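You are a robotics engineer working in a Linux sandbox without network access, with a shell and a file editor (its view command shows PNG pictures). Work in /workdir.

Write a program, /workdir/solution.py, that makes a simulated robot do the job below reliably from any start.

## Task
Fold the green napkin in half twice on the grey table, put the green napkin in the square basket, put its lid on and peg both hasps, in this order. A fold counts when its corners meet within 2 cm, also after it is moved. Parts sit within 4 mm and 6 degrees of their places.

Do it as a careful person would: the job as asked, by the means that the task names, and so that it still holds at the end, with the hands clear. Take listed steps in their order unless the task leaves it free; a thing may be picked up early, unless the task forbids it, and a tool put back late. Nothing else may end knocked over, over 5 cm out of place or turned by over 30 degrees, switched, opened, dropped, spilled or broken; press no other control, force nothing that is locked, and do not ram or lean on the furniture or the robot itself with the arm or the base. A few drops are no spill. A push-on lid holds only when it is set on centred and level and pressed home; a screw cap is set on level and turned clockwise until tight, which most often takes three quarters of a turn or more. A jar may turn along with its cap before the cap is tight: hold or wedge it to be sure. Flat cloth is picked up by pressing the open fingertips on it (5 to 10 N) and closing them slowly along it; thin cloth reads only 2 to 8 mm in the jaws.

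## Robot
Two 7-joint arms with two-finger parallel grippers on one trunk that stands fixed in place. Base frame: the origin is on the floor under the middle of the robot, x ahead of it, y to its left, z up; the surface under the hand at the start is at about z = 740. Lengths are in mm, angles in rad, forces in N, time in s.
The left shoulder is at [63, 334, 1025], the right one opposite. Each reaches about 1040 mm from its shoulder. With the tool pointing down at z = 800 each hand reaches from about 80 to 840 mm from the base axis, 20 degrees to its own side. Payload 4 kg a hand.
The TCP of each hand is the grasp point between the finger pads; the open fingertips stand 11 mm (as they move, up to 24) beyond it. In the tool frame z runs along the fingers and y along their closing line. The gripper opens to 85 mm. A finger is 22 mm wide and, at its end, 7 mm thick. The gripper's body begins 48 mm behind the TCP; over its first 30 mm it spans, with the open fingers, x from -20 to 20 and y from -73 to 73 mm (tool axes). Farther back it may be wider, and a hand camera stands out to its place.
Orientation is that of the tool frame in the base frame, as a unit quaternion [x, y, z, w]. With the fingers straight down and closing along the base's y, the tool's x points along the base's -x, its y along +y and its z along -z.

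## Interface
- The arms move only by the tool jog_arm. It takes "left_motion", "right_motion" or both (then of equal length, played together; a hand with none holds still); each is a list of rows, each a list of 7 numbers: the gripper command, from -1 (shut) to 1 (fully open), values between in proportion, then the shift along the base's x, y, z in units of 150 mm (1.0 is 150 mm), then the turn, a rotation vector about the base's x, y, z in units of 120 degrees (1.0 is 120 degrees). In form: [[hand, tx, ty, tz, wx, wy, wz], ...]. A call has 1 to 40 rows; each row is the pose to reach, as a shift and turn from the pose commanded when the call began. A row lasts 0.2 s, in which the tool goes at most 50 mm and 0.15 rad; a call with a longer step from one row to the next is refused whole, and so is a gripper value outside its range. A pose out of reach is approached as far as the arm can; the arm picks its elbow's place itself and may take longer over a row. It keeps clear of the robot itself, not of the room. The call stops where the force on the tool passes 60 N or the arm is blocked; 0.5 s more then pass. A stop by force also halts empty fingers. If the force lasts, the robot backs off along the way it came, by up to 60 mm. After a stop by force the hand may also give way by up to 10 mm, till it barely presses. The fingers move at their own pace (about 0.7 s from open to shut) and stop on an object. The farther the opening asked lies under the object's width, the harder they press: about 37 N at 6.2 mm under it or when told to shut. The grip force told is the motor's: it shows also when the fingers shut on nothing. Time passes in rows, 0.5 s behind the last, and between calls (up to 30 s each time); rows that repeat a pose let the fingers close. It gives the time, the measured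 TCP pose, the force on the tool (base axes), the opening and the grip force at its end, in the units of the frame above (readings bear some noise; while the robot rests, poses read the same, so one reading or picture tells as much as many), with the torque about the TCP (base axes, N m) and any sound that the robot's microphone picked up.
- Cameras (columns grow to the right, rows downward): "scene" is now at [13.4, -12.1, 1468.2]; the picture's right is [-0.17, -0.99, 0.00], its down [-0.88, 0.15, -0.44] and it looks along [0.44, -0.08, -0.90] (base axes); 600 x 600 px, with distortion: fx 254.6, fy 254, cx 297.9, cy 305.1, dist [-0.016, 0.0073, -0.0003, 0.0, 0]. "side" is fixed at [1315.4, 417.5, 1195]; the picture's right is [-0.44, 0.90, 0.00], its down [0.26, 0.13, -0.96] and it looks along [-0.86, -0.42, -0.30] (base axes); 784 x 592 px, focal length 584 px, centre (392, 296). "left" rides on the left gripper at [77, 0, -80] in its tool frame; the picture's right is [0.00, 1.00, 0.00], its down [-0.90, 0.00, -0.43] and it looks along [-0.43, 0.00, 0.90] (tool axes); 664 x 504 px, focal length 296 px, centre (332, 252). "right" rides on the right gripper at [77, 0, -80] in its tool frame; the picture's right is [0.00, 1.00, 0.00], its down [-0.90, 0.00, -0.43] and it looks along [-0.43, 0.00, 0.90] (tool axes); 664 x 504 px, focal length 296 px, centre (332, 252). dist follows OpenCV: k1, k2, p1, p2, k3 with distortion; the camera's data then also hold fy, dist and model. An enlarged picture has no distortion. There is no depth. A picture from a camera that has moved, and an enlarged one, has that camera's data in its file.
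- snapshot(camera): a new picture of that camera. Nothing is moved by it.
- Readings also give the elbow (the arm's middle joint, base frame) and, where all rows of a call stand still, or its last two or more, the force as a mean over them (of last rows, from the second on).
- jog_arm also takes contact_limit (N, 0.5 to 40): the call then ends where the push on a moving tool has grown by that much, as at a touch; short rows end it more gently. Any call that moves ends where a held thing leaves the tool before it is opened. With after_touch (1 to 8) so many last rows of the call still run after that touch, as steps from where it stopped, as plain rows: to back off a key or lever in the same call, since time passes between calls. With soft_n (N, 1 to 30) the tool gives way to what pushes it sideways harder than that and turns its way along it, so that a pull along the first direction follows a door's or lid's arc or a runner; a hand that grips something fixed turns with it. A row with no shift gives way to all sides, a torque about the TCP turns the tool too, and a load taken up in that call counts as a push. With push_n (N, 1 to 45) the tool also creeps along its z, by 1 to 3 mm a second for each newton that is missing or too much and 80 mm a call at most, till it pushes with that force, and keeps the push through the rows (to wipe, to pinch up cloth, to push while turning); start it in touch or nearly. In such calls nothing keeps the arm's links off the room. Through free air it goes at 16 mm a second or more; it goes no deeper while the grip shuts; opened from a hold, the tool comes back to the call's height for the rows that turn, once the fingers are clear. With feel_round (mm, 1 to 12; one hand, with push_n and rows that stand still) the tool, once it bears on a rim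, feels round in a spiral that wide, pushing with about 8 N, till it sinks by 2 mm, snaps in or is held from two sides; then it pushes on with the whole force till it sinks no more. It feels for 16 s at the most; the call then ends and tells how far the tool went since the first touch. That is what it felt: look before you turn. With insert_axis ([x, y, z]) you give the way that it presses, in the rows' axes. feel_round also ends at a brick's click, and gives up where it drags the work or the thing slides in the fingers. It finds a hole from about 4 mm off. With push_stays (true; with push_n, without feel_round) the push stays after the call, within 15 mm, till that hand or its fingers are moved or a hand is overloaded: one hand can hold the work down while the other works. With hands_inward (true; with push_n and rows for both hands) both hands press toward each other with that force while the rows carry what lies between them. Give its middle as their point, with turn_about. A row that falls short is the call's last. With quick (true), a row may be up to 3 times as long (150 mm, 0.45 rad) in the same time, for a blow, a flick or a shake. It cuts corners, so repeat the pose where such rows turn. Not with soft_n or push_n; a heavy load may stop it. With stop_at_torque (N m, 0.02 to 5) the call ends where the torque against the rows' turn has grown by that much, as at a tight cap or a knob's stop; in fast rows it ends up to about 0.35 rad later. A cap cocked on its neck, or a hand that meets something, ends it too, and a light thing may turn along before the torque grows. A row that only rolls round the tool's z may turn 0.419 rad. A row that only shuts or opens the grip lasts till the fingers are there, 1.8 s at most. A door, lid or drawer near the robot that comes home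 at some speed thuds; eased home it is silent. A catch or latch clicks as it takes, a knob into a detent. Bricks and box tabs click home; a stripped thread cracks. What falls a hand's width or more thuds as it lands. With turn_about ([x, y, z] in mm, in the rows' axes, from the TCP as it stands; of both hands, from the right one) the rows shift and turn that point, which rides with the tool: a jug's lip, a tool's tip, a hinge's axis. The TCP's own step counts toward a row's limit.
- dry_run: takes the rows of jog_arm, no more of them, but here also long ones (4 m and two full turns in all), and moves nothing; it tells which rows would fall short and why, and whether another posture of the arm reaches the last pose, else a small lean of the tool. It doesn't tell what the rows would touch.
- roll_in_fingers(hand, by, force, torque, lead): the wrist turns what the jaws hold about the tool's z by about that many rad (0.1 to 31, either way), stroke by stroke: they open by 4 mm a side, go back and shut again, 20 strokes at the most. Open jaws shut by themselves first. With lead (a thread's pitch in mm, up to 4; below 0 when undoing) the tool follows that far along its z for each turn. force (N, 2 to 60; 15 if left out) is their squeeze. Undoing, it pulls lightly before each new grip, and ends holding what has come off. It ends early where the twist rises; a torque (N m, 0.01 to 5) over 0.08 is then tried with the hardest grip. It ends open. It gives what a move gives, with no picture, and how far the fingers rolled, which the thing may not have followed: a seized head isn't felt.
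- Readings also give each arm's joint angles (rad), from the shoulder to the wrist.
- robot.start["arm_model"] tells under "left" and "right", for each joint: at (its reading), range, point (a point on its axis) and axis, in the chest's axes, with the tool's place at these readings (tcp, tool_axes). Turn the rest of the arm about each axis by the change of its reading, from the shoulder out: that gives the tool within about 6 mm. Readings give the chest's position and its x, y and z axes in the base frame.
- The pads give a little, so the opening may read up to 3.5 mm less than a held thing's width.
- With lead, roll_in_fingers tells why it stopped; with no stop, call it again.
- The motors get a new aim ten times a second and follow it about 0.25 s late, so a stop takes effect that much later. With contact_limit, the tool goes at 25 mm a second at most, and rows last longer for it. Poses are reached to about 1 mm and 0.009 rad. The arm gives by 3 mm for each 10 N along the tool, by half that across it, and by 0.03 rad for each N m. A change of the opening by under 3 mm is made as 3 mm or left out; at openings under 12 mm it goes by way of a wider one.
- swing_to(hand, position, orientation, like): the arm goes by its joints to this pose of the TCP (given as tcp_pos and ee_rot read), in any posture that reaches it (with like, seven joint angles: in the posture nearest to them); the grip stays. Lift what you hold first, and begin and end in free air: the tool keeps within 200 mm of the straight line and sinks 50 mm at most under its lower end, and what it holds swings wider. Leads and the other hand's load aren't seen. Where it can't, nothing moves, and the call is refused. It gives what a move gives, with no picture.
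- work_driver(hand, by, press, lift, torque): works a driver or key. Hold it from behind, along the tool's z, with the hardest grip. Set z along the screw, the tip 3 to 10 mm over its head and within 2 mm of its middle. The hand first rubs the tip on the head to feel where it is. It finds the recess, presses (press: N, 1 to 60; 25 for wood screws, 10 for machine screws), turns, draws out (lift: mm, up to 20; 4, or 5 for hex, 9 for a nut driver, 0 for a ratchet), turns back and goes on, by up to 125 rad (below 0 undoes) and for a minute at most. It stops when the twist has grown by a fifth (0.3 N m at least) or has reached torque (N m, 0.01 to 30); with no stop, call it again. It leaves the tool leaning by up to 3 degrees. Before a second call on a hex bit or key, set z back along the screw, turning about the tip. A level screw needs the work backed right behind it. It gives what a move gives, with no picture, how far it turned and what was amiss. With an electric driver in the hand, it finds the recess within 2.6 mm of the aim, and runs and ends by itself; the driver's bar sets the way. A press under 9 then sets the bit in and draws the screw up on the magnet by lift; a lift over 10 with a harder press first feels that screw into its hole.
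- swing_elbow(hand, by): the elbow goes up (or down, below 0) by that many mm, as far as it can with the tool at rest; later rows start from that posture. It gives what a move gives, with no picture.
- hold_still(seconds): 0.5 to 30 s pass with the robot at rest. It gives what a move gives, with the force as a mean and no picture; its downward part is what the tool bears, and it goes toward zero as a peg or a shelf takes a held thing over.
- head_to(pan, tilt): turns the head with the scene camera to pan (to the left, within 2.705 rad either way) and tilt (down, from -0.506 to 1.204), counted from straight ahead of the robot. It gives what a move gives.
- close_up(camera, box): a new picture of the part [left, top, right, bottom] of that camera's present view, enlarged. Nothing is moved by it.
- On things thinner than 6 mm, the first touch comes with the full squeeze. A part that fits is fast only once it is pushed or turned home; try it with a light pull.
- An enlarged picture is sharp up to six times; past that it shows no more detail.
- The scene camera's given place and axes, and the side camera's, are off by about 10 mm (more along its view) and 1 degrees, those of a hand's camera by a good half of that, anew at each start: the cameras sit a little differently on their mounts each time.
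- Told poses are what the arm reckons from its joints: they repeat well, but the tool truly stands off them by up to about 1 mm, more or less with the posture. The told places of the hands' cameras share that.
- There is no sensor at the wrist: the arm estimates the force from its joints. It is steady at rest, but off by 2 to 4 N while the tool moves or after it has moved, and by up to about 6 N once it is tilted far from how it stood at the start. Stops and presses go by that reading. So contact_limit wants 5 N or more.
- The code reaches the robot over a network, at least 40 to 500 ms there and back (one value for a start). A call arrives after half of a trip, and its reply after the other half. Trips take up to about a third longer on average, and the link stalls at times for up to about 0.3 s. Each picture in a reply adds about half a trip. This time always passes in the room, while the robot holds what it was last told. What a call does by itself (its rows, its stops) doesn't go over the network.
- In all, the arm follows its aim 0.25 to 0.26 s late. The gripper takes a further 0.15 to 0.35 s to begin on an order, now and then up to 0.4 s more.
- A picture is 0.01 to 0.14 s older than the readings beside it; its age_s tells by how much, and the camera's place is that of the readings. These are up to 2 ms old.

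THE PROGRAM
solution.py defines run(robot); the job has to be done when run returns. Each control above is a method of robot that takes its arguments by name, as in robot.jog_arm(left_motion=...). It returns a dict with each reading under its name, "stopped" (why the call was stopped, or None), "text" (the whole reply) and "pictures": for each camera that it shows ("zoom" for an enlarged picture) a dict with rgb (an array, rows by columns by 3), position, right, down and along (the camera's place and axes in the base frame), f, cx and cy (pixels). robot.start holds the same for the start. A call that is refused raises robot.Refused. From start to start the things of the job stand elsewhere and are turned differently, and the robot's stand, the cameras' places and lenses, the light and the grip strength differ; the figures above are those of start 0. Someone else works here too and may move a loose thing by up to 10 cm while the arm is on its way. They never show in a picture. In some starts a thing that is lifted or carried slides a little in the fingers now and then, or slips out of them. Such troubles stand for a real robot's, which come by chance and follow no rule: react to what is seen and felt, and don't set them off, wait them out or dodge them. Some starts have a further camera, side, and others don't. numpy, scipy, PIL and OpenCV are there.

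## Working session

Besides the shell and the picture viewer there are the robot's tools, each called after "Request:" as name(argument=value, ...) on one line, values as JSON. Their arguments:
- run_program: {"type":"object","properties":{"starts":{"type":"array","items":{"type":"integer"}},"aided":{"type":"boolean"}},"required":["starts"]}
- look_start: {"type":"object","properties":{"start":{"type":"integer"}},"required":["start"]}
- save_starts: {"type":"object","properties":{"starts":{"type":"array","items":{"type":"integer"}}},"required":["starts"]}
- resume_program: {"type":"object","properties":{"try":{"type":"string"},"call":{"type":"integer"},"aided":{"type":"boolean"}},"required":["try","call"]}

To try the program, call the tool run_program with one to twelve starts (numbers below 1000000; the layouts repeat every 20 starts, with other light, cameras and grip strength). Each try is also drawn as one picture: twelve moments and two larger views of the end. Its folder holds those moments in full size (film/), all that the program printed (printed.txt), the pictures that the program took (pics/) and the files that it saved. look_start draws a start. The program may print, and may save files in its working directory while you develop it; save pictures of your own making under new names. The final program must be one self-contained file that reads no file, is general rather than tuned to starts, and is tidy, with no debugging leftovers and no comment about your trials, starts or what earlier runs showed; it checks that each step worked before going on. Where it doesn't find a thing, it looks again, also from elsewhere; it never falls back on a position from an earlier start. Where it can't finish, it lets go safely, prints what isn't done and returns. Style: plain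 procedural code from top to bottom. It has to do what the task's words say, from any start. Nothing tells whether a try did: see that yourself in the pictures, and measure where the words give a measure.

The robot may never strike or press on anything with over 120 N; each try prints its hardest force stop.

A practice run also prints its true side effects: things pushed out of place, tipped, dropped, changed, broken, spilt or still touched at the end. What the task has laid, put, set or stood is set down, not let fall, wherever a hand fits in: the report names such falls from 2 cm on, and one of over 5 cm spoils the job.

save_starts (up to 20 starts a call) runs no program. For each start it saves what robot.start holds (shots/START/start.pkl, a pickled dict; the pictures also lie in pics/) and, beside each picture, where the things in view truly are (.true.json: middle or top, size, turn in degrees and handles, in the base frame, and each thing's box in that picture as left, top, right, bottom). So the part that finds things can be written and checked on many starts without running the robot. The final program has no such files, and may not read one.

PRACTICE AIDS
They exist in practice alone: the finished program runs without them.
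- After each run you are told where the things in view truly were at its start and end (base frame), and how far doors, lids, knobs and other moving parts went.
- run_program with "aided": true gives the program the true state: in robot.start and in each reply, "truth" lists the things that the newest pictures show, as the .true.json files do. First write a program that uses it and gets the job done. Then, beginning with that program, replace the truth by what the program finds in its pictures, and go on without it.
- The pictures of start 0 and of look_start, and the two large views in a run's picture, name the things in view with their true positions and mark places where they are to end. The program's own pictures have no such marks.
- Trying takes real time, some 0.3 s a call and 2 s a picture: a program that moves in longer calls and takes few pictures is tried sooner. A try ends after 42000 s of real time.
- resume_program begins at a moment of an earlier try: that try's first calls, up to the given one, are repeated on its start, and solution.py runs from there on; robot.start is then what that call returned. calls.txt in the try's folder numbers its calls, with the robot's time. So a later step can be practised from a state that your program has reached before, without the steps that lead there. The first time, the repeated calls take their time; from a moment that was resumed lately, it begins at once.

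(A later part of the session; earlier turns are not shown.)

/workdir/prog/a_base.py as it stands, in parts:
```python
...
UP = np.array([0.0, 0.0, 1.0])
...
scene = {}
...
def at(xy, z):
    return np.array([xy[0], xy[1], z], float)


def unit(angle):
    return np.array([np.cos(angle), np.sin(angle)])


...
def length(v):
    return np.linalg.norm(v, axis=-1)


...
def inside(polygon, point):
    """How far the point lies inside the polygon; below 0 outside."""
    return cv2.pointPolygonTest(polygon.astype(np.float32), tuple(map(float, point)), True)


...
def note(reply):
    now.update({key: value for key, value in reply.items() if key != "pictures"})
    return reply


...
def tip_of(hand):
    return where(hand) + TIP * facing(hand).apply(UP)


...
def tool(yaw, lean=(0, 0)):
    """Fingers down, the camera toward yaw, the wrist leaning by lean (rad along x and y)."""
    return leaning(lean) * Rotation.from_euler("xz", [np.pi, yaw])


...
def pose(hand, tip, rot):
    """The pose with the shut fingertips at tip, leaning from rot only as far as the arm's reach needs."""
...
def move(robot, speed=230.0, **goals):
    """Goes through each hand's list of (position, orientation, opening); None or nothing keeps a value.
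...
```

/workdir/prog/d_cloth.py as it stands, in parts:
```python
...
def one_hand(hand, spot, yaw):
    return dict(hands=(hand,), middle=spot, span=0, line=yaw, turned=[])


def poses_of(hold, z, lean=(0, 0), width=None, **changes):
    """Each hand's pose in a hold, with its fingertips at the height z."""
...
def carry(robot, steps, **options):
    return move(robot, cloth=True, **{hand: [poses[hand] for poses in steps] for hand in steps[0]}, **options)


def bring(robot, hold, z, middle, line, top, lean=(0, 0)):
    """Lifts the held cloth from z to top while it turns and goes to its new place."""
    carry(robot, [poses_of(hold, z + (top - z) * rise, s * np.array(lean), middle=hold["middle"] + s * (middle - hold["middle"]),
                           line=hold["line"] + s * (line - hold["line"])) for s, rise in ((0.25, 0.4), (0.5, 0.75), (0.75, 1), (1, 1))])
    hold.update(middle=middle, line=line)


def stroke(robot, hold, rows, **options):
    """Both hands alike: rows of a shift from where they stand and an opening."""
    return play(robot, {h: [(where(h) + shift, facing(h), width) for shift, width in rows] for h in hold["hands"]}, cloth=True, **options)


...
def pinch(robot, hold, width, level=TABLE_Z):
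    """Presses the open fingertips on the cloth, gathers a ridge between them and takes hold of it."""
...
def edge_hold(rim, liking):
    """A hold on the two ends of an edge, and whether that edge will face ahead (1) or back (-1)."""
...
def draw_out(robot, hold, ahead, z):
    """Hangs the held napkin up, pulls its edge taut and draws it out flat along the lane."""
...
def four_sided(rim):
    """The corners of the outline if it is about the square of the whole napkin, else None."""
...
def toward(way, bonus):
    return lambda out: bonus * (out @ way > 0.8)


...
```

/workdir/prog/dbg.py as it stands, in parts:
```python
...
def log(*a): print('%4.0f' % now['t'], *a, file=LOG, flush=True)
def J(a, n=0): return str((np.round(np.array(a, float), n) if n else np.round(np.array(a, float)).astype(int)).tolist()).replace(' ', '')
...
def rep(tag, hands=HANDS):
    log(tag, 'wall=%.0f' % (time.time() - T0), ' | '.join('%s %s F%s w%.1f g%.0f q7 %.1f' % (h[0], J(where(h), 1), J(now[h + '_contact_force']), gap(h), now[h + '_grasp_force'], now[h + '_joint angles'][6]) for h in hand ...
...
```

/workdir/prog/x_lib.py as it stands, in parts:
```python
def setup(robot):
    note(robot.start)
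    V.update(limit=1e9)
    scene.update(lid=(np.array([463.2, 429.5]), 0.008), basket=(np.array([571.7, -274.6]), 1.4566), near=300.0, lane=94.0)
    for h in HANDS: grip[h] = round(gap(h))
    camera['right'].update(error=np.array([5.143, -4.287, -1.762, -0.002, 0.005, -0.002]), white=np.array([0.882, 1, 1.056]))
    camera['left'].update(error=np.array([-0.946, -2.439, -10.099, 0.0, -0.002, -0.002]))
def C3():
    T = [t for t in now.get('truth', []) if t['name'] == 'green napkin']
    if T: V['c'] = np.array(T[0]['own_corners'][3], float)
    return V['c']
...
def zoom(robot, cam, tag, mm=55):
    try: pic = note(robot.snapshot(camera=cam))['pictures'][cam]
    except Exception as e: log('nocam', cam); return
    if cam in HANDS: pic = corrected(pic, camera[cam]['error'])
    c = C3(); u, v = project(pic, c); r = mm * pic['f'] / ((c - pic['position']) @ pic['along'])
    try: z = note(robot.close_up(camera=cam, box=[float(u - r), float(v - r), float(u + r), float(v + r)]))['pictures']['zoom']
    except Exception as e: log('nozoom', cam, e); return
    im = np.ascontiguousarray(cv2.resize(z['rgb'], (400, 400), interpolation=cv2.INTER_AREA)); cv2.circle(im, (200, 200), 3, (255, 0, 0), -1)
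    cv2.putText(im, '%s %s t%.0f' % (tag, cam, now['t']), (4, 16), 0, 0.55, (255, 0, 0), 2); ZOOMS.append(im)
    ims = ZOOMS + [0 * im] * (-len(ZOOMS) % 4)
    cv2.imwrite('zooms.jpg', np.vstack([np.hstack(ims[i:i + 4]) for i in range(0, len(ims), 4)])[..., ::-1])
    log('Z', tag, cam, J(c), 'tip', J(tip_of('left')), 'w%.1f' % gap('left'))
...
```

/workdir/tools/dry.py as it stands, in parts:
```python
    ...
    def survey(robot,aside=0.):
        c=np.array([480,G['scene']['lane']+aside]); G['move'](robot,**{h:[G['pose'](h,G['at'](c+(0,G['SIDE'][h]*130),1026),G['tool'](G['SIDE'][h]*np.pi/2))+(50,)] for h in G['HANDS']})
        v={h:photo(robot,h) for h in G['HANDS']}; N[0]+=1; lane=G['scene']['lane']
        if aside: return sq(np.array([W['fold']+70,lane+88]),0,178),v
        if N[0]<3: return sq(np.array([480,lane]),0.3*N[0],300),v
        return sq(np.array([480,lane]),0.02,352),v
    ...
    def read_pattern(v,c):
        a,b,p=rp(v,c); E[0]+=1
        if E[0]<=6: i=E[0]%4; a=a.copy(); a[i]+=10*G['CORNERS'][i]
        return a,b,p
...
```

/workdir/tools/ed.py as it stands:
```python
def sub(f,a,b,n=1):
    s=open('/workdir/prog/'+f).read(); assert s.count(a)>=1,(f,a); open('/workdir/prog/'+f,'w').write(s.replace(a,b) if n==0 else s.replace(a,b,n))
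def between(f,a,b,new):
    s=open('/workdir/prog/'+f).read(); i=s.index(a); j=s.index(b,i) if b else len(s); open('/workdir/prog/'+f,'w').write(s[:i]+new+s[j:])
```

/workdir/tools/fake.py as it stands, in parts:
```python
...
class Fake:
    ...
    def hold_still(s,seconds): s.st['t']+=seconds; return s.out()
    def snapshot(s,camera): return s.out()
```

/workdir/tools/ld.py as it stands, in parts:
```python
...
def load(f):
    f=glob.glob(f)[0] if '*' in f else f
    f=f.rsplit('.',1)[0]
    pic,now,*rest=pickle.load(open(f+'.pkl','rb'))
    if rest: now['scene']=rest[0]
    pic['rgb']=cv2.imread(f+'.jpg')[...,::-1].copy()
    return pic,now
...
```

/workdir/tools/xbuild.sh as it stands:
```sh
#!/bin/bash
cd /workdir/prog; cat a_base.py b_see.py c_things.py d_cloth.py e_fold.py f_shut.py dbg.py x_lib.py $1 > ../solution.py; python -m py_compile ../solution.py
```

View /workdir/start0/pics/000_side.png

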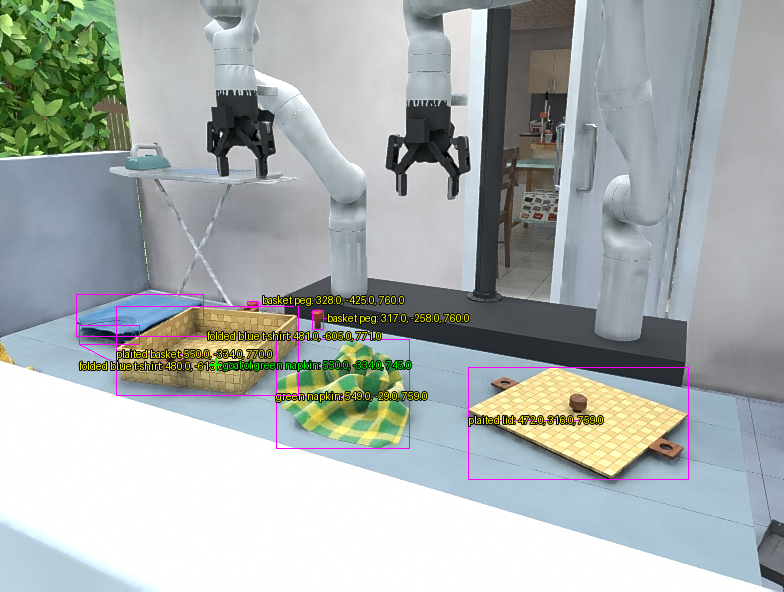

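View /workdir/runs/047_start4/zooms.jpg

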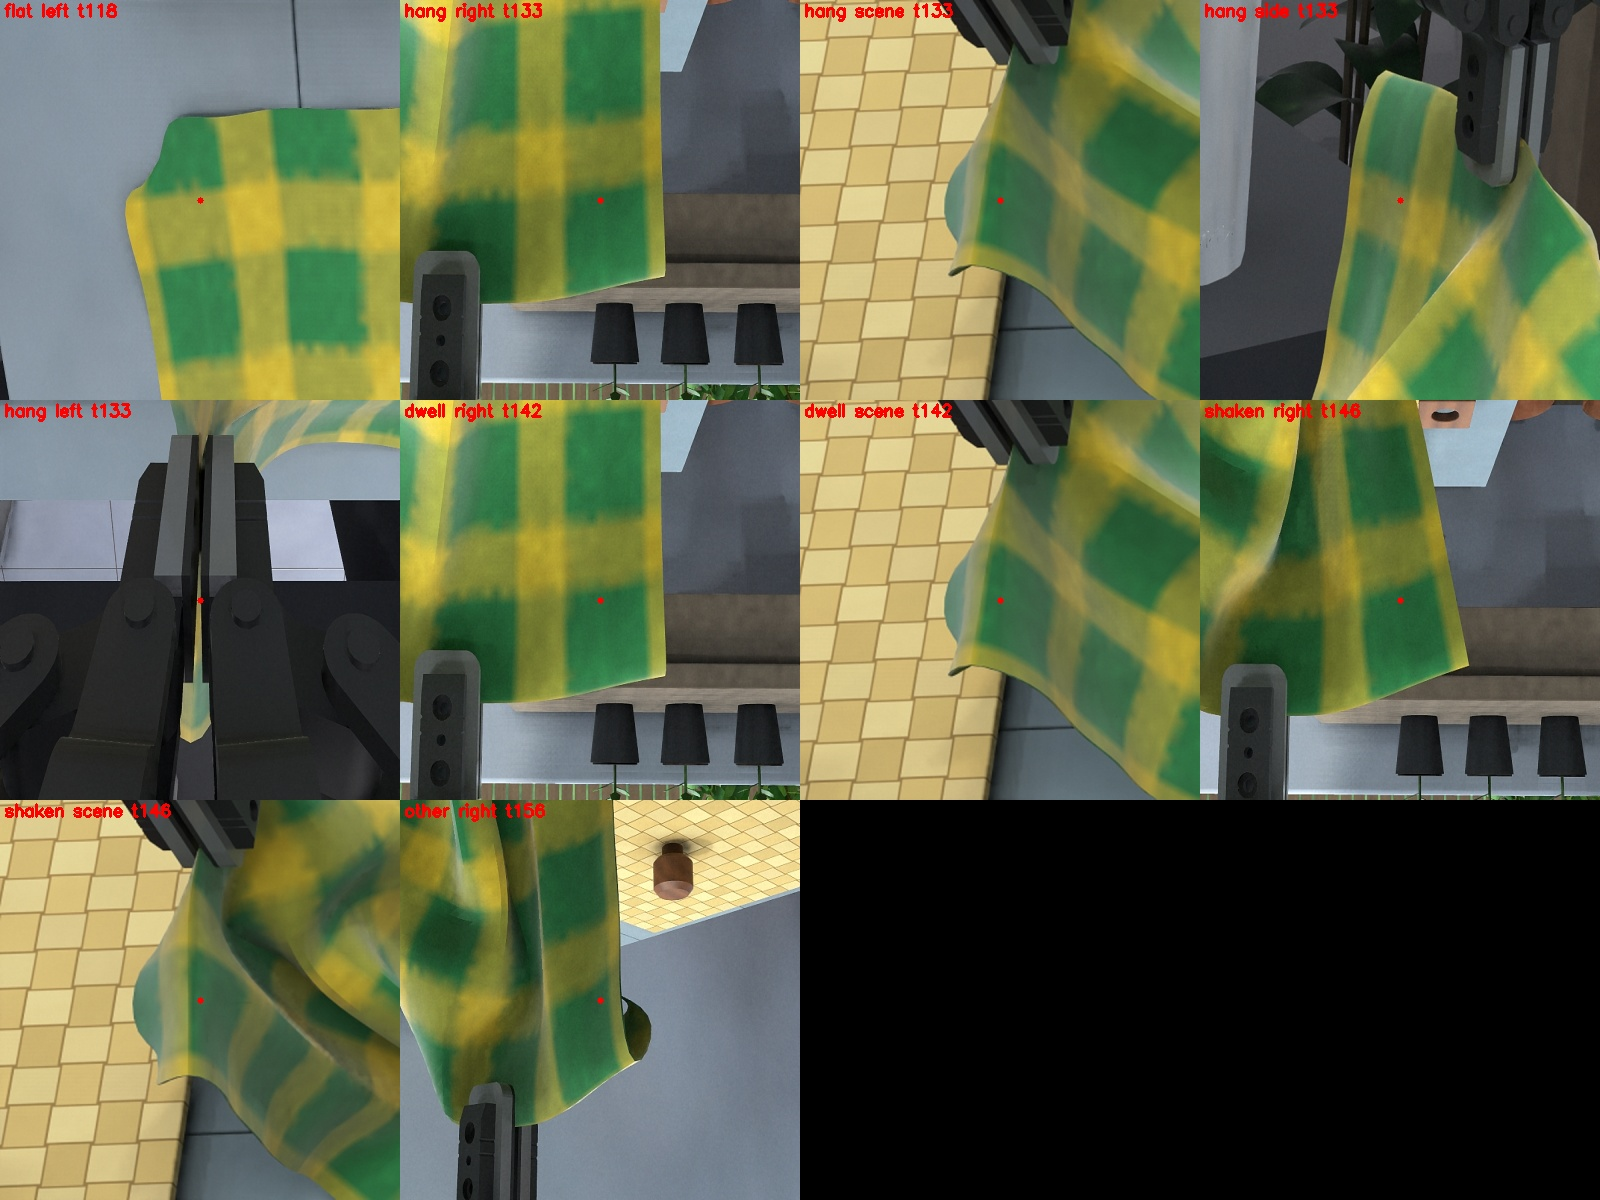

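View /workdir/v/a.jpg

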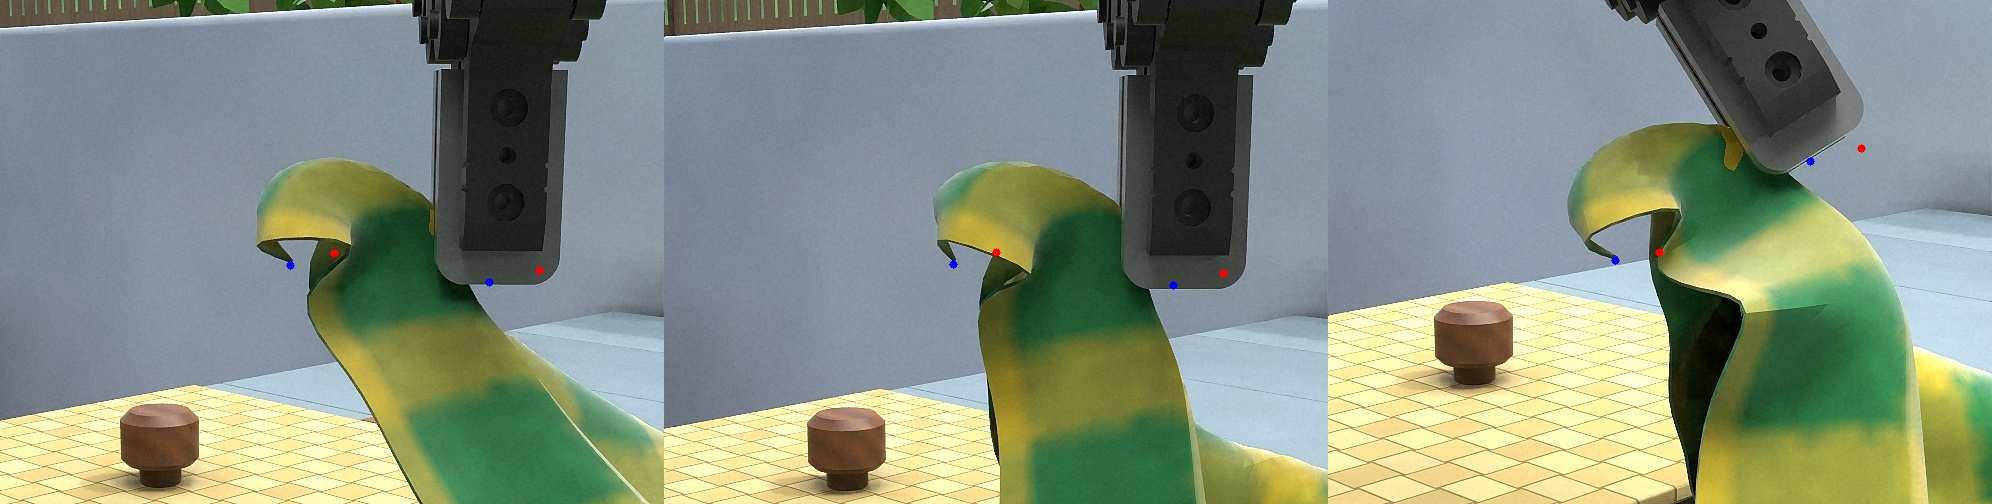

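```bash
cd /workdir; cat > /tmp/e.py <<'E'
exec(open('/workdir/tools/ed.py').read())
s=open('/workdir/prog/x_lib.py').read()
s=s.replace("camera['right'].update(error=np.array([5.143, -4.287, -1.762, -0.002, 0.005, -0.002]), white=np.array([0.882, 1, 1.056]))","camera['left'].update(error=np.array([5.143, -4.287, -1.762, -0.002, 0.005, -0.002]))")
s=s.replace("camera['left'].update(error=np.array([-0.946, -2.439, -10.099, 0.0, -0.002, -0.002]))","camera['right'].update(error=np.array([-0.946, -2.439, -10.099, 0.0, -0.002, -0.002]))")
s=s.replace("box=[float(u - r), float(v - r), float(u + r), float(v + r)]","box=[float(u - r), float(v - r), float(u + r), float(v + r)]")
s=s.replace("im = np.ascontiguousarray(cv2.resize(z['rgb'], (400, 400), interpolation=cv2.INTER_AREA)); cv2.circle(im, (200, 200), 3, (255, 0, 0), -1)","im = z['rgb']; m = min(im.shape[:2]); o = (im.shape[1] - m) // 2; im = np.ascontiguousarray(cv2.resize(im[:m, o:o + m], (400, 400), interpolation=cv2.INTER_AREA)); cv2.circle(im, (200, 200), 2, (255, 0, 0), -1)")
open('/workdir/prog/x_lib.py','w').write(s)
E
python /tmp/e.py
cat > prog/x_2.py <<'E'
def run(robot):
    setup(robot)
    rim, views = survey(robot)
    hold, ahead = edge_hold(rim, toward((1, 0), 300))
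    log('HOLD', J(hold['middle']), hold['span'], ahead)
    if not pinch(robot, hold, 50): return
    lane, near = scene["lane"], scene["near"]
    hold["span"] *= 0.98
    carry(robot, [poses_of(hold, 800)])
    bring(robot, hold, 800, np.array([700, lane]), np.pi / 2, 1110)
    note(robot.snapshot(camera='side')); zoom(robot, 'side', 'hang', 45); zoom(robot, 'scene', 'hang', 45)
    note(robot.hold_still(seconds=6)); note(robot.snapshot(camera='side')); zoom(robot, 'side', 'hang6', 45)
    draw_out(robot, hold, -1, 1110)
    rim, views = survey(robot)
    outline = four_sided(rim)
    zoom(robot, 'side', 'laid', 45); zoom(robot, 'left', 'laid', 45)
    corners, middles, pattern = read_pattern(views, outline)
    missing = np.array([-inside(rim, point) for point in np.r_[corners, middles]])
    log('FLAT missing', J(missing), J(corners))
E
tools/xbuild.sh x_2.py
```

```text
(no output)
```

Request:
resume_program(try="046_start4", call=66, aided=true)

```text
start 4: the program crashed; ended at 158 s after 31 calls; force stops 0; side effects: none; picture: runs/050_start4/film.png
truly, at the start (base frame, mm): green napkin middle [530.0, -9.0, 758.0], its own corners [[501.0, 0.0, 741.0], [434.0, -81.0, 741.0], [612.0, -126.0, 741.0], [640.0, 124.0, 741.0]], 37% lying open; grey table top [635.0, -90.0, 740.0], turned -90.0 degrees; square basket top [572.0, -274.0, 745.0], turned -7.0 degrees; plaited basket middle [572.0, -274.0, 770.0], turned -7.0 degrees; plaited lid middle [464.0, 422.0, 759.0], turned -149.0 degrees; basket peg middle [333.0, -222.0, 760.0], turned -105.0 degrees; basket peg middle [326.0, -348.0, 760.0], turned -72.0 degrees; folded blue t-shirt middle [481.0, -555.0, 771.0], turned -89.0 degrees; folded blue t-shirt middle [480.0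, -563.0, 750.0], turned -91.0 degrees
truly, at the end (base frame, mm): green napkin middle [479.0, 88.0, 741.0], its own corners [[638.0, -99.0, 741.0], [355.0, -81.0, 742.0], [377.0, 250.0, 772.0], [649.0, 246.0, 750.0]], 89% lying open; grey table top [635.0, -90.0, 740.0], turned -90.0 degrees; square basket top [572.0, -274.0, 745.0], turned -7.0 degrees; plaited basket middle [572.0, -274.0, 770.0], turned -7.0 degrees; plaited lid middle [464.0, 428.0, 759.0], turned -90.0 degrees; basket peg middle [333.0, -222.0, 760.0], turned -105.0 degrees; basket peg middle [326.0, -348.0, 760.0], turned -72.0 degrees
Traceback (most recent call last):
  File "solution.py", line 1297, in run
    corners, middles, pattern = read_pattern(views, outline)
                                ~~~~~~~~~~~~^^^^^^^^^^^^^^^^
  File "solution.py", line 796, in read_pattern
    guesses = np.r_[corners, (corners + np.roll(corners, -1, 0)) / 2]
                                        ~~~~~~~^^^^^^^^^^^^^^^^
numpy.exceptions.AxisError: axis 0 is out of bounds for array of dimension 0
```

```bash
cd /workdir; cut -c1-220 runs/050_start4/log.txt; ls runs/050_start4 runs/050_start4/pics; cat runs/050_start4/calls.txt | tail -32 | cut -c1-150
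```

```text
 119 HOLD [649,105] 319.001561504582 1.0
 132 PINCH wall=96 l [648.9,264.7,766.4] F[1,-1,0] w2.3 g28 q7 -1.5 | r [647.8,-55.4,766.9] F[-2,1,1] w2.0 g28 q7 -1.8
 135 Z hang side [704,255,816] tip [700,250,1110] w2.0
 135 Z hang scene [708,255,816] tip [700,250,1110] w2.0
 142 Z hang6 side [707,253,816] tip [700,250,1110] w2.0
 147 stopped stopped in row 1 (right hand): the force on the tool changed by as much as was asked; the commanded pose now lies on the
 151 laid wall=290 l [413.2,259.4,769.8] F[-1,1,1] w2.3 g28 q7 -1.5 | r [413.2,-70.7,768.8] F[-2,1,0] w2.0 g28 q7 -1.9
 157 SHAPE area 0.89 [-41,4,-34,-3] stray 2 T [[638,-99,741],[355,-81,742],[377,250,772],[649,246,750]] top32
 157 Z laid side [649,246,750] tip [480,225,1025] w50.0
 157 Z laid left [649,246,750] tip [480,225,1025] w50.0
runs/050_start4:
calls.txt
film
film.png
log.txt
p01_left_survey.jpg
p01_left_survey.pkl
p02_right_survey.jpg
p02_right_survey.pkl
p03_left_survey.jpg
p03_left_survey.pkl
p04_right_survey.jpg
p04_right_survey.pkl
pics
printed.txt
solution.py
zooms.jpg

runs/050_start4/pics:
086_right.json
086_right.png
088_left.json
088_left.png
089_right.json
089_right.png
097_side.json
097_side.png
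098_side.json
098_side.png
099_zoom.json
099_zoom.png
101_scene.json
101_scene.png
102_zoom.json
102_zoom.png
104_side.json
104_side.png
105_side.json
105_side.png
106_zoom.json
106_zoom.png
116_left.json
116_left.png
117_right.json
117_right.png
118_side.json
118_side.png
119_zoom.json
119_zoom.png
120_left.json
120_left.png
121_zoom.json
121_zoom.png
66 118.3 s snapshot
67 119.1 s jog_arm
68 119.2 s snapshot
69 119.3 s snapshot
70 122.1 s jog_arm
71 128.6 s jog_arm
72 129.9 s jog_arm
73 131.7 s jog_arm
74 132.7 s jog_arm
75 135.2 s jog_arm
76 135.2 s snapshot
77 135.4 s snapshot
78 135.5 s close_up
79 135.6 s snapshot
80 135.7 s close_up
81 142.4 s hold_still
82 142.4 s snapshot
83 142.6 s snapshot
84 142.7 s close_up
85 143.5 s jog_arm
86 145.0 s jog_arm
87 146.7 s jog_arm
88 150.8 s jog_arm
89 153.6 s jog_arm
90 154.8 s jog_arm
91 156.7 s jog_arm
92 156.8 s snapshot
93 156.9 s snapshot
94 157.3 s snapshot
95 157.4 s close_up
96 157.6 s snapshot
97 157.7 s close_up
```

View /workdir/runs/050_start4/zooms.jpg

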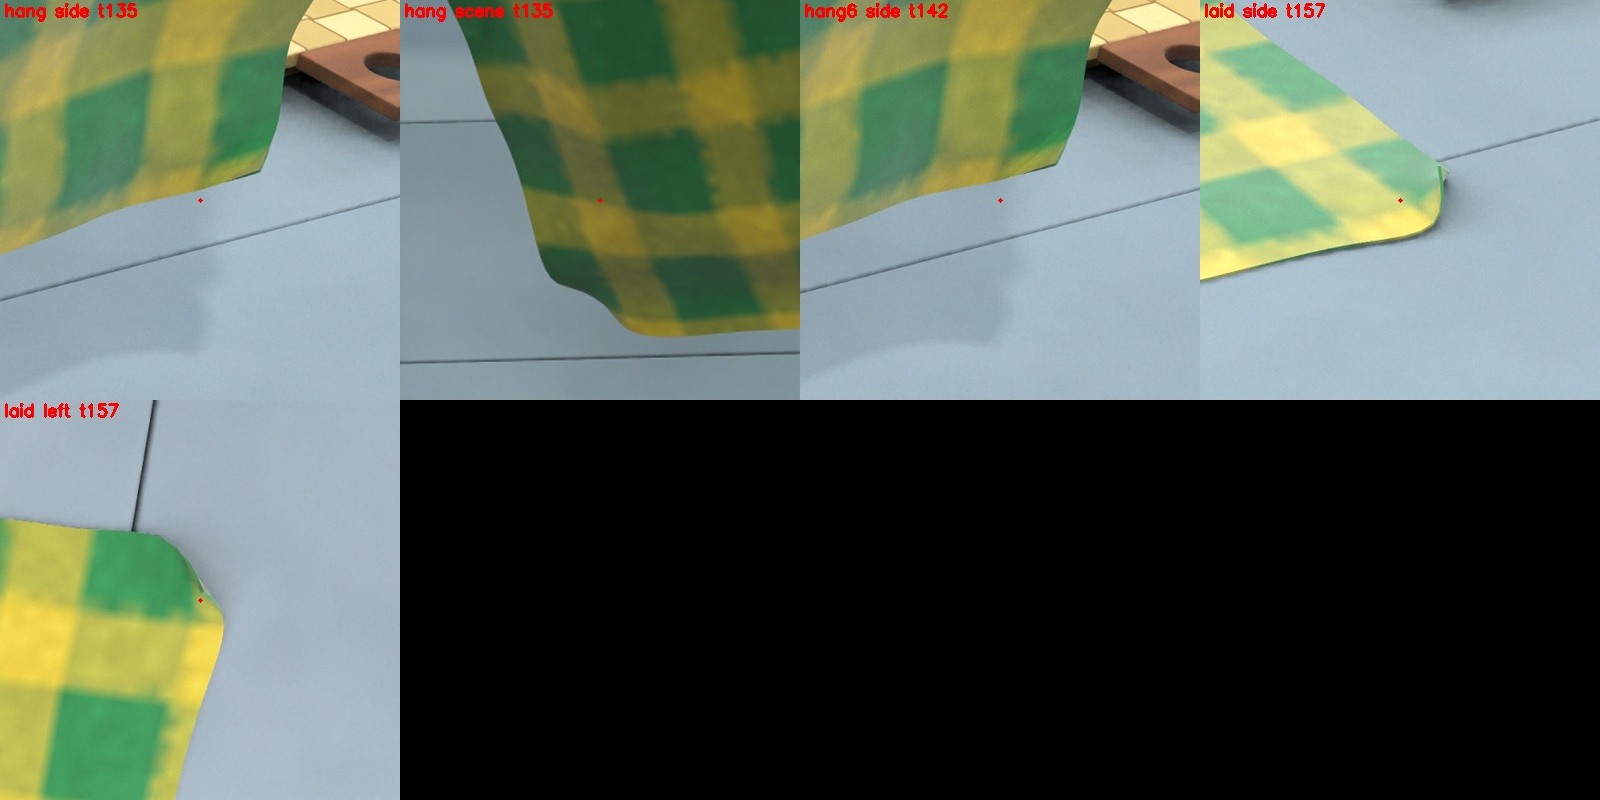

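```bash
cd /workdir; cat > prog/x_2.py <<'E'
def run(robot):
    setup(robot)
    rim, views = survey(robot)
    hold, ahead = edge_hold(rim, toward((1, 0), 300))
    log('HOLD', J(hold['middle']), hold['span'], ahead)
    if not pinch(robot, hold, 50): return
    draw_out(robot, hold, -1, 800)
    rim, views = survey(robot)
    zoom(robot, 'side', 'laid', 45); zoom(robot, 'left', 'laid', 45)
    tip = C3()[:2].copy(); way = np.pi / 4; out = unit(way)
    def look(tag):
        move(robot, left=[pose('left', at(tip - 55 * unit(np.pi / 2), 860), tool(np.pi / 2)) + (50,)])
        zoom(robot, 'left', tag, 45); zoom(robot, 'side', tag, 45)
    hold = one_hand('left', tip - 25 * out, way - np.pi / 2)
    carry(robot, [poses_of(hold, z, width=0) for z in (800, 744)])
    carry(robot, [poses_of(hold, 744, middle=tip + 12 * out)], speed=50)
    zoom(robot, 'side', 'swept', 45)
    stroke(robot, hold, [(0 * UP, 0)] * 6, push_n=10)
    rep('pressed')
    stroke(robot, hold, [(z * UP, 0) for z in (10, 40)])
    look('after1')
    note(robot.hold_still(seconds=2)); zoom(robot, 'side', 'later', 45)
E
tools/xbuild.sh x_2.py
```

```text
(no output)
```

Request:
resume_program(try="046_start4", call=66, aided=true)

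```text
start 4: the program ran to its end; ended at 163 s after 34 calls; force stops 0; side effects: none; picture: runs/051_start4/film.png
truly, at the start (base frame, mm): green napkin middle [530.0, -9.0, 758.0], its own corners [[501.0, 0.0, 741.0], [434.0, -81.0, 741.0], [612.0, -126.0, 741.0], [640.0, 124.0, 741.0]], 37% lying open; grey table top [635.0, -90.0, 740.0], turned -90.0 degrees; square basket top [572.0, -274.0, 745.0], turned -7.0 degrees; plaited basket middle [572.0, -274.0, 770.0], turned -7.0 degrees; plaited lid middle [464.0, 422.0, 759.0], turned -149.0 degrees; basket peg middle [333.0, -222.0, 760.0], turned -105.0 degrees; basket peg middle [326.0, -348.0, 760.0], turned -72.0 degrees; folded blue t-shirt middle [481.0, -555.0, 771.0], turned -89.0 degrees; folded blue t-shirt middle [480.0, -563.0, 750.0], turned -91.0 degrees
truly, at the end (base frame, mm): green napkin middle [479.0, 85.0, 741.0], its own corners [[637.0, -105.0, 741.0], [354.0, -81.0, 742.0], [386.0, 258.0, 765.0], [655.0, 246.0, 748.0]], 89% lying open; grey table top [635.0, -90.0, 740.0], turned -90.0 degrees; square basket top [572.0, -274.0, 745.0], turned -7.0 degrees; plaited basket middle [572.0, -274.0, 770.0], turned -7.0 degrees; plaited lid middle [464.0, 428.0, 759.0], turned -90.0 degrees; basket peg middle [333.0, -222.0, 760.0], turned -105.0 degrees; basket peg middle [326.0, -348.0, 760.0], turned -72.0 degrees
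```

```bash
cd /workdir; cut -c1-220 runs/051_start4/log.txt
```

```text
 119 HOLD [649,105] 319.001561504582 1.0
 131 PINCH wall=109 l [648.6,264.7,766.9] F[0,1,-1] w2.0 g28 q7 -1.5 | r [647.7,-55.4,765.5] F[0,1,2] w2.0 g23 q7 -1.8
 136 stopped stopped in row 1 (right hand): the force on the tool changed by as much as was asked; the commanded pose now lies on the
 140 laid wall=229 l [413.5,257.5,770.9] F[0,0,-1] w2.0 g28 q7 -1.5 | r [413.1,-70.3,769.2] F[-2,3,1] w2.0 g24 q7 -1.9
 146 Z laid side [649,241,750] tip [481,224,1026] w50.8
 146 Z laid left [649,241,750] tip [481,224,1026] w50.8
 153 Z swept side [657,249,743] tip [657,250,743] w0.0
 155 pressed wall=327 l [659.2,249.9,764.5] F[-1,0,9] w0.0 g21 q7 0.5 | r [479.3,-36.7,1049.6] F[-2,1,0] w50.4 g0 q7 -2.0
 160 Z after1 left [655,246,748] tip [649,186,860] w50.0
 160 Z after1 side [655,246,748] tip [649,186,860] w50.0
 163 Z later side [655,246,748] tip [649,186,860] w50.0
```

View /workdir/runs/051_start4/zooms.jpg

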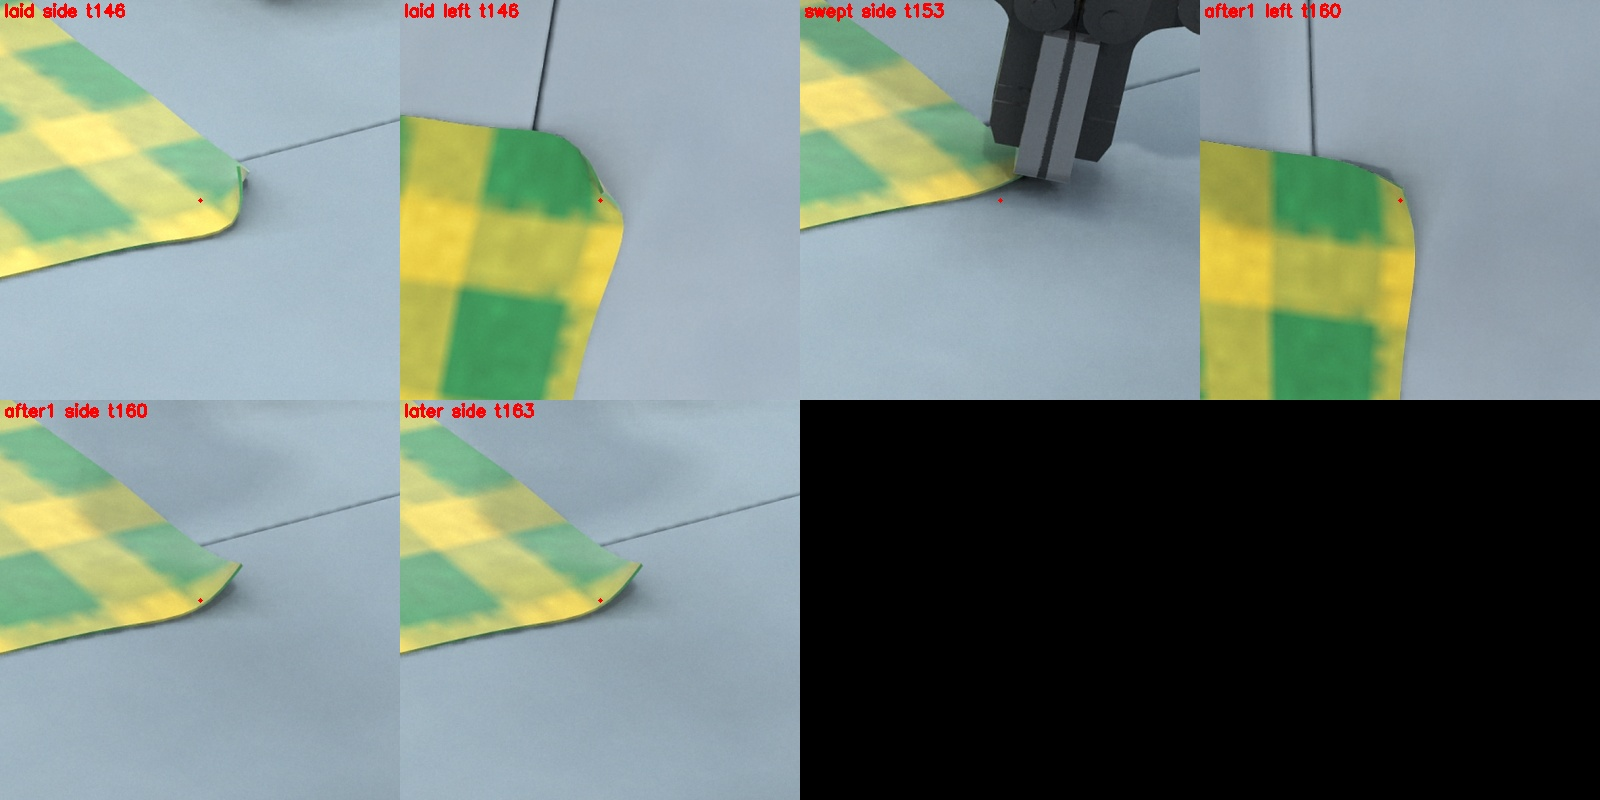

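```bash
cd /workdir; python - <<'E'
import json,glob,numpy as np
for s in range(20):
    T={}
    for f in glob.glob(f'shots/{s}/pics/*.true.json'):
        d=json.load(open(f)); d=d if isinstance(d,list) else d.get('things',d)
        for t in d: T.setdefault(t['name'],[]).append(t)
    t=T['grey table'][0]
    if s==0: print(t)
    pegs=sorted({tuple(p['centre'][:2]) for p in T['basket peg']})
    c=t.get('centre',t.get('top')); sz=t['size']
    print(s,c,sz,t['yaw'],'near',c[0]-min(sz[:2])/2,'pegs',pegs)
E
```

```text
{'name': 'grey table', 'top': [635.0, -140.0, 740.0], 'size': [1340.0, 690.0], 'yaw': -90.0}
0 [635.0, -140.0, 740.0] [1340.0, 690.0] -90.0 near 290.0 pegs [(317.0, -258.0), (328.0, -425.0)]
1 [635.0, -90.0, 740.0] [1340.0, 690.0] -90.0 near 290.0 pegs [(335.0, -392.0), (336.0, -244.0)]
2 [585.0, -190.0, 740.0] [1340.0, 690.0] -90.0 near 240.0 pegs [(293.0, -307.0), (299.0, -487.0)]
3 [585.0, -90.0, 740.0] [1340.0, 690.0] -90.0 near 240.0 pegs [(278.0, -239.0), (301.0, -356.0)]
4 [635.0, -90.0, 740.0] [1340.0, 690.0] -90.0 near 290.0 pegs [(326.0, -348.0), (333.0, -222.0)]
5 [685.0, -190.0, 740.0] [1340.0, 690.0] -90.0 near 340.0 pegs [(367.0, -447.0), (406.0, -317.0)]
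6 [585.0, -140.0, 740.0] [1340.0, 690.0] -90.0 near 240.0 pegs [(287.0, -444.0), (306.0, -303.0)]
7 [585.0, -190.0, 740.0] [1340.0, 690.0] -90.0 near 240.0 pegs [(286.0, -498.0), (310.0, -307.0)]
8 [585.0, -140.0, 740.0] [1340.0, 690.0] -90.0 near 240.0 pegs [(281.0, -406.0), (292.0, -280.0)]
9 [635.0, -90.0, 740.0] [1340.0, 690.0] -90.0 near 290.0 pegs [(343.0, -225.0), (358.0, -392.0)]
10 [635.0, -140.0, 740.0] [1340.0, 690.0] -90.0 near 290.0 pegs [(325.0, -434.0), (340.0, -286.0)]
11 [585.0, -90.0, 740.0] [1340.0, 690.0] -90.0 near 240.0 pegs [(286.0, -364.0), (292.0, -243.0)]
12 [685.0, -40.0, 740.0] [1340.0, 690.0] -90.0 near 340.0 pegs [(406.0, -340.0), (407.0, -184.0)]
13 [635.0, -90.0, 740.0] [1340.0, 690.0] -90.0 near 290.0 pegs [(339.0, -385.0), (350.0, -252.0)]
14 [635.0, -140.0, 740.0] [1340.0, 690.0] -90.0 near 290.0 pegs [(326.0, -399.0), (361.0, -279.0)]
15 [585.0, -90.0, 740.0] [1340.0, 690.0] -90.0 near 240.0 pegs [(274.0, -224.0), (296.0, -369.0)]
16 [585.0, 10.0, 740.0] [1340.0, 690.0] -90.0 near 240.0 pegs [(279.0, -260.0), (319.0, -142.0)]
17 [535.0, -40.0, 740.0] [1340.0, 690.0] -90.0 near 190.0 pegs [(221.0, -326.0), (222.0, -201.0)]
18 [635.0, -40.0, 740.0] [1340.0, 690.0] -90.0 near 290.0 pegs [(322.0, -309.0), (352.0, -168.0)]
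19 [635.0, -240.0, 740.0] [1340.0, 690.0] -90.0 near 290.0 pegs [(319.0, -372.0), (364.0, -504.0)]
```

```bash
cd /workdir; cat > prog/x_3.py <<'E'
def run(robot):
    setup(robot)
    rim, views = survey(robot)
    hold, ahead = edge_hold(rim, toward((1, 0), 300))
    log('HOLD', J(hold['middle']), hold['span'], ahead)
    if not pinch(robot, hold, 50): return
    lane, near = scene["lane"], scene["near"]
    hold["span"] *= 0.98
    carry(robot, [poses_of(hold, 800)])
    bring(robot, hold, 800, np.array([235, lane]), np.pi / 2, 1090)
    carry(robot, [poses_of(hold, 1090, span=345)], contact_limit=5)
    hold["span"] = length(tip_of("left") - tip_of("right")) - 5
    def go(path, speed=200): carry(robot, [poses_of(hold, z, middle=np.array([x, lane])) for x, z in path], speed=speed)
    go([(235, 940), (300, 900), (400, 830), (500, 780)])
    zoom(robot, 'scene', 'over', 45)
    go([(555, 775)], 100); zoom(robot, 'scene', '555', 45)
    go([(570, 772)], 100); zoom(robot, 'scene', '570', 45)
    go([(585, 772)], 100); zoom(robot, 'scene', '585', 45)
    go([(600, 772)], 100); zoom(robot, 'scene', '600', 45)
    go([(650, 770), (650, 760), (632, 745)]); zoom(robot, 'scene', '650', 45)
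    rows = [(0, 0)] * 3 + [(w / 2, w) for w in (14, 23, 32, 41, 50)] + [(40, 50), (55, 50), (70, 50)]
    stroke(robot, hold, [(np.array([ahead * x, 0, 0]), w) for x, w in rows], push_n=6)
    stroke(robot, hold, [(25 * UP, 50), (60 * UP, 50)])
    rim, views = survey(robot)
    four_sided(rim)
    zoom(robot, 'left', 'laid', 45)
E
tools/xbuild.sh x_3.py
```

```text
(no output)
```

Request:
resume_program(try="046_start4", call=66, aided=true)

```text
start 4: the program ran to its end; ended at 157 s after 35 calls; force stops 0; side effects: none; picture: runs/052_start4/film.png
truly, at the start (base frame, mm): green napkin middle [530.0, -9.0, 758.0], its own corners [[501.0, 0.0, 741.0], [434.0, -81.0, 741.0], [612.0, -126.0, 741.0], [640.0, 124.0, 741.0]], 37% lying open; grey table top [635.0, -90.0, 740.0], turned -90.0 degrees; square basket top [572.0, -274.0, 745.0], turned -7.0 degrees; plaited basket middle [572.0, -274.0, 770.0], turned -7.0 degrees; plaited lid middle [464.0, 422.0, 759.0], turned -149.0 degrees; basket peg middle [333.0, -222.0, 760.0], turned -105.0 degrees; basket peg middle [326.0, -348.0, 760.0], turned -72.0 degrees; folded blue t-shirt middle [481.0, -555.0, 771.0], turned -89.0 degrees; folded blue t-shirt middle [480.0, -563.0, 750.0], turned -91.0 degrees
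truly, at the end (base frame, mm): green napkin middle [553.0, 94.0, 741.0], its own corners [[375.0, -84.0, 742.0], [732.0, -83.0, 741.0], [733.0, 269.0, 741.0], [381.0, 266.0, 741.0]], 100% lying open; grey table top [635.0, -90.0, 740.0], turned -90.0 degrees; square basket top [572.0, -274.0, 745.0], turned -7.0 degrees; plaited basket middle [572.0, -274.0, 770.0], turned -7.0 degrees; plaited lid middle [464.0, 428.0, 759.0], turned -90.0 degrees; basket peg middle [333.0, -222.0, 760.0], turned -105.0 degrees; basket peg middle [326.0, -348.0, 760.0], turned -72.0 degrees
```

```bash
cd /workdir; cut -c1-220 runs/052_start4/log.txt
```

```text
 119 HOLD [649,105] 319.001561504582 1.0
 130 PINCH wall=61 l [648.3,264.8,767.2] F[-1,-1,-2] w2.0 g28 q7 -1.5 | r [647.8,-54.7,766.7] F[-2,0,1] w2.0 g28 q7 -1.8
 137 stopped stopped in row 1 (right hand): the force on the tool changed by as much as was asked; the commanded pose now lies on the
 141 Z over scene [280,253,680] tip [500,259,779] w2.0
 142 Z 555 scene [272,256,730] tip [554,258,775] w2.0
 144 Z 570 scene [278,264,739] tip [571,258,773] w2.0
 145 Z 585 scene [292,264,741] tip [585,259,771] w2.0
 147 Z 600 scene [307,265,741] tip [599,258,773] w2.0
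 149 Z 650 scene [356,265,741] tip [632,258,746] w2.0
 156 SHAPE area 1.01 [1,2,2,-1] stray 3 T [[375,-84,742],[732,-83,741],[733,269,741],[381,266,741]] top6
 156 Z laid left [381,266,741] tip [481,223,1025] w50.0
```

View /workdir/runs/052_start4/zooms.jpg

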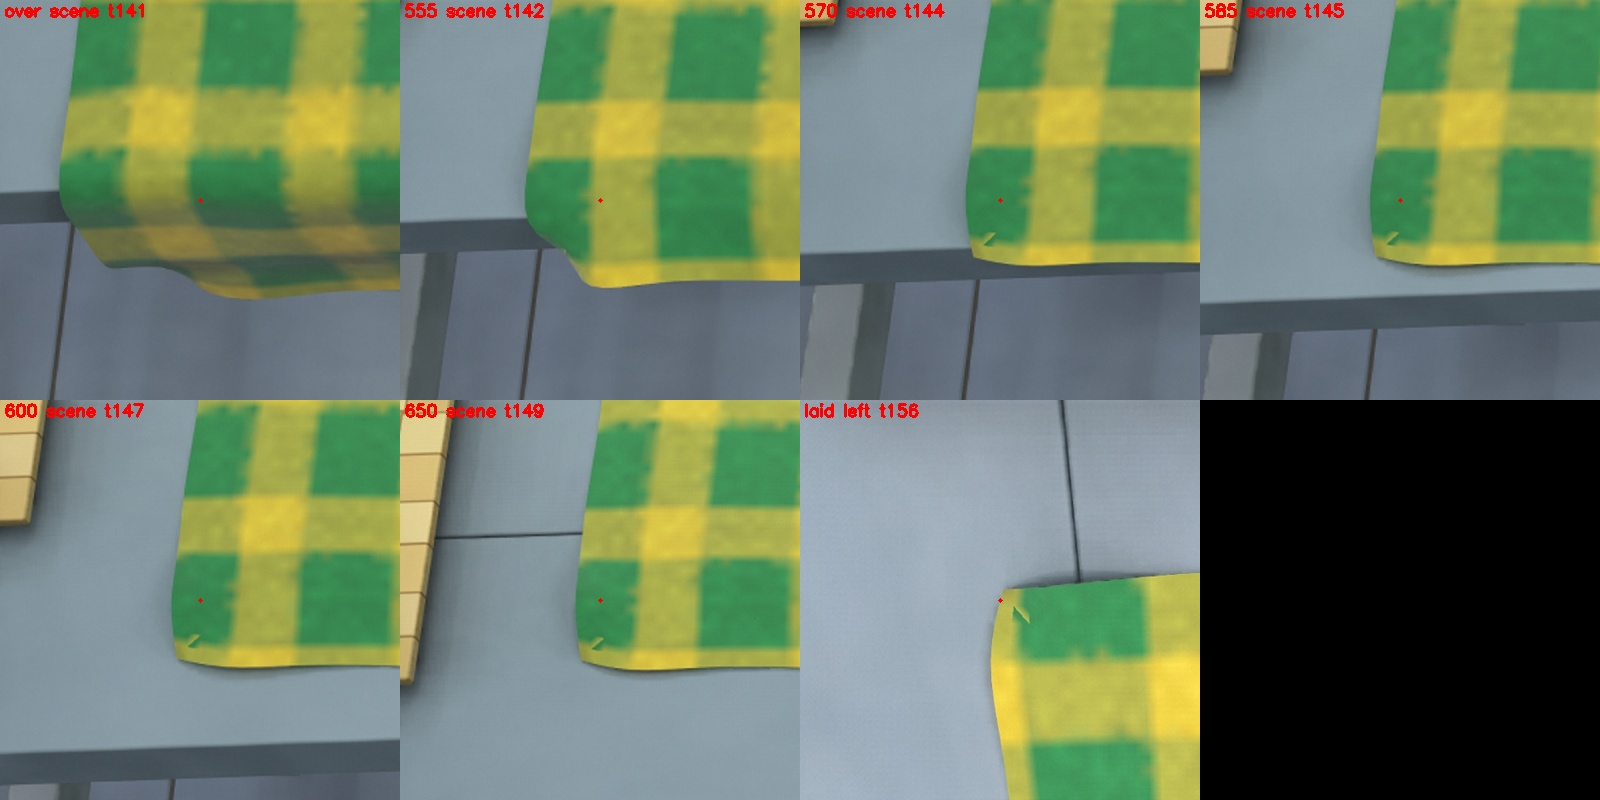

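```bash
cd /workdir; python - <<'E'
import glob,re,os
seen=set()
for r in range(2,47):
    ds=sorted(glob.glob(f'runs/{r:03d}_start*'))
    if not ds or not os.path.exists(ds[0]+'/solution.py'): continue
    s=open(ds[0]+'/solution.py').read()
    new=[]
    for m in re.finditer(r'^def (\w+)\(([^)]*)\):\n(?:\s+"""(.*?)(?:"""|\n))?',s,re.M):
        if 'robot' in m[2] and m[1] not in seen: seen.add(m[1]); new.append(m[1])
    print(r,len(ds),' '.join(new))
E
ls; ls prog/old* notes* 2>/dev/null
```

```text
2 1 run
3 3 play move snap
4 12 layout_of pinch survey
5 12 
6 12 stand
7 12 photo let_go carry spread fold calibrate
8 1 
9 1 
10 1 
11 1 
12 1 
13 1 
14 1 
15 1 
16 1 
17 1 
18 1 
19 1 
20 1 see gather release
21 1 
22 12 bring stroke set_free stow
24 12 look shut_at
25 12 turn_out
26 1 squeeze trial
27 1 
28 12 to_fold1
29 12 bite lay
30 12 roll scoop to_flat watch
31 8 unroll
32 8 
33 12 dwell haul
34 1 
35 1 nudge
36 1 
37 1 
38 1 
39 1 
40 1 
41 1 
42 1 
43 1 
44 12 stand_ready step_aside look_down find_plaited locate locate_basket loose_pegs carry_lid set_down shift_lid clear_lane draw_out flatten fold_across fold_twice look_into_basket fetch_out stow_napkin put_lid_on take_peg carry_peg peg_hasp peg_hasps withdraw begin
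46 12 even_up
__pycache__
pics
prog
runs
shots
solution.py
src
start0
tools
v
```

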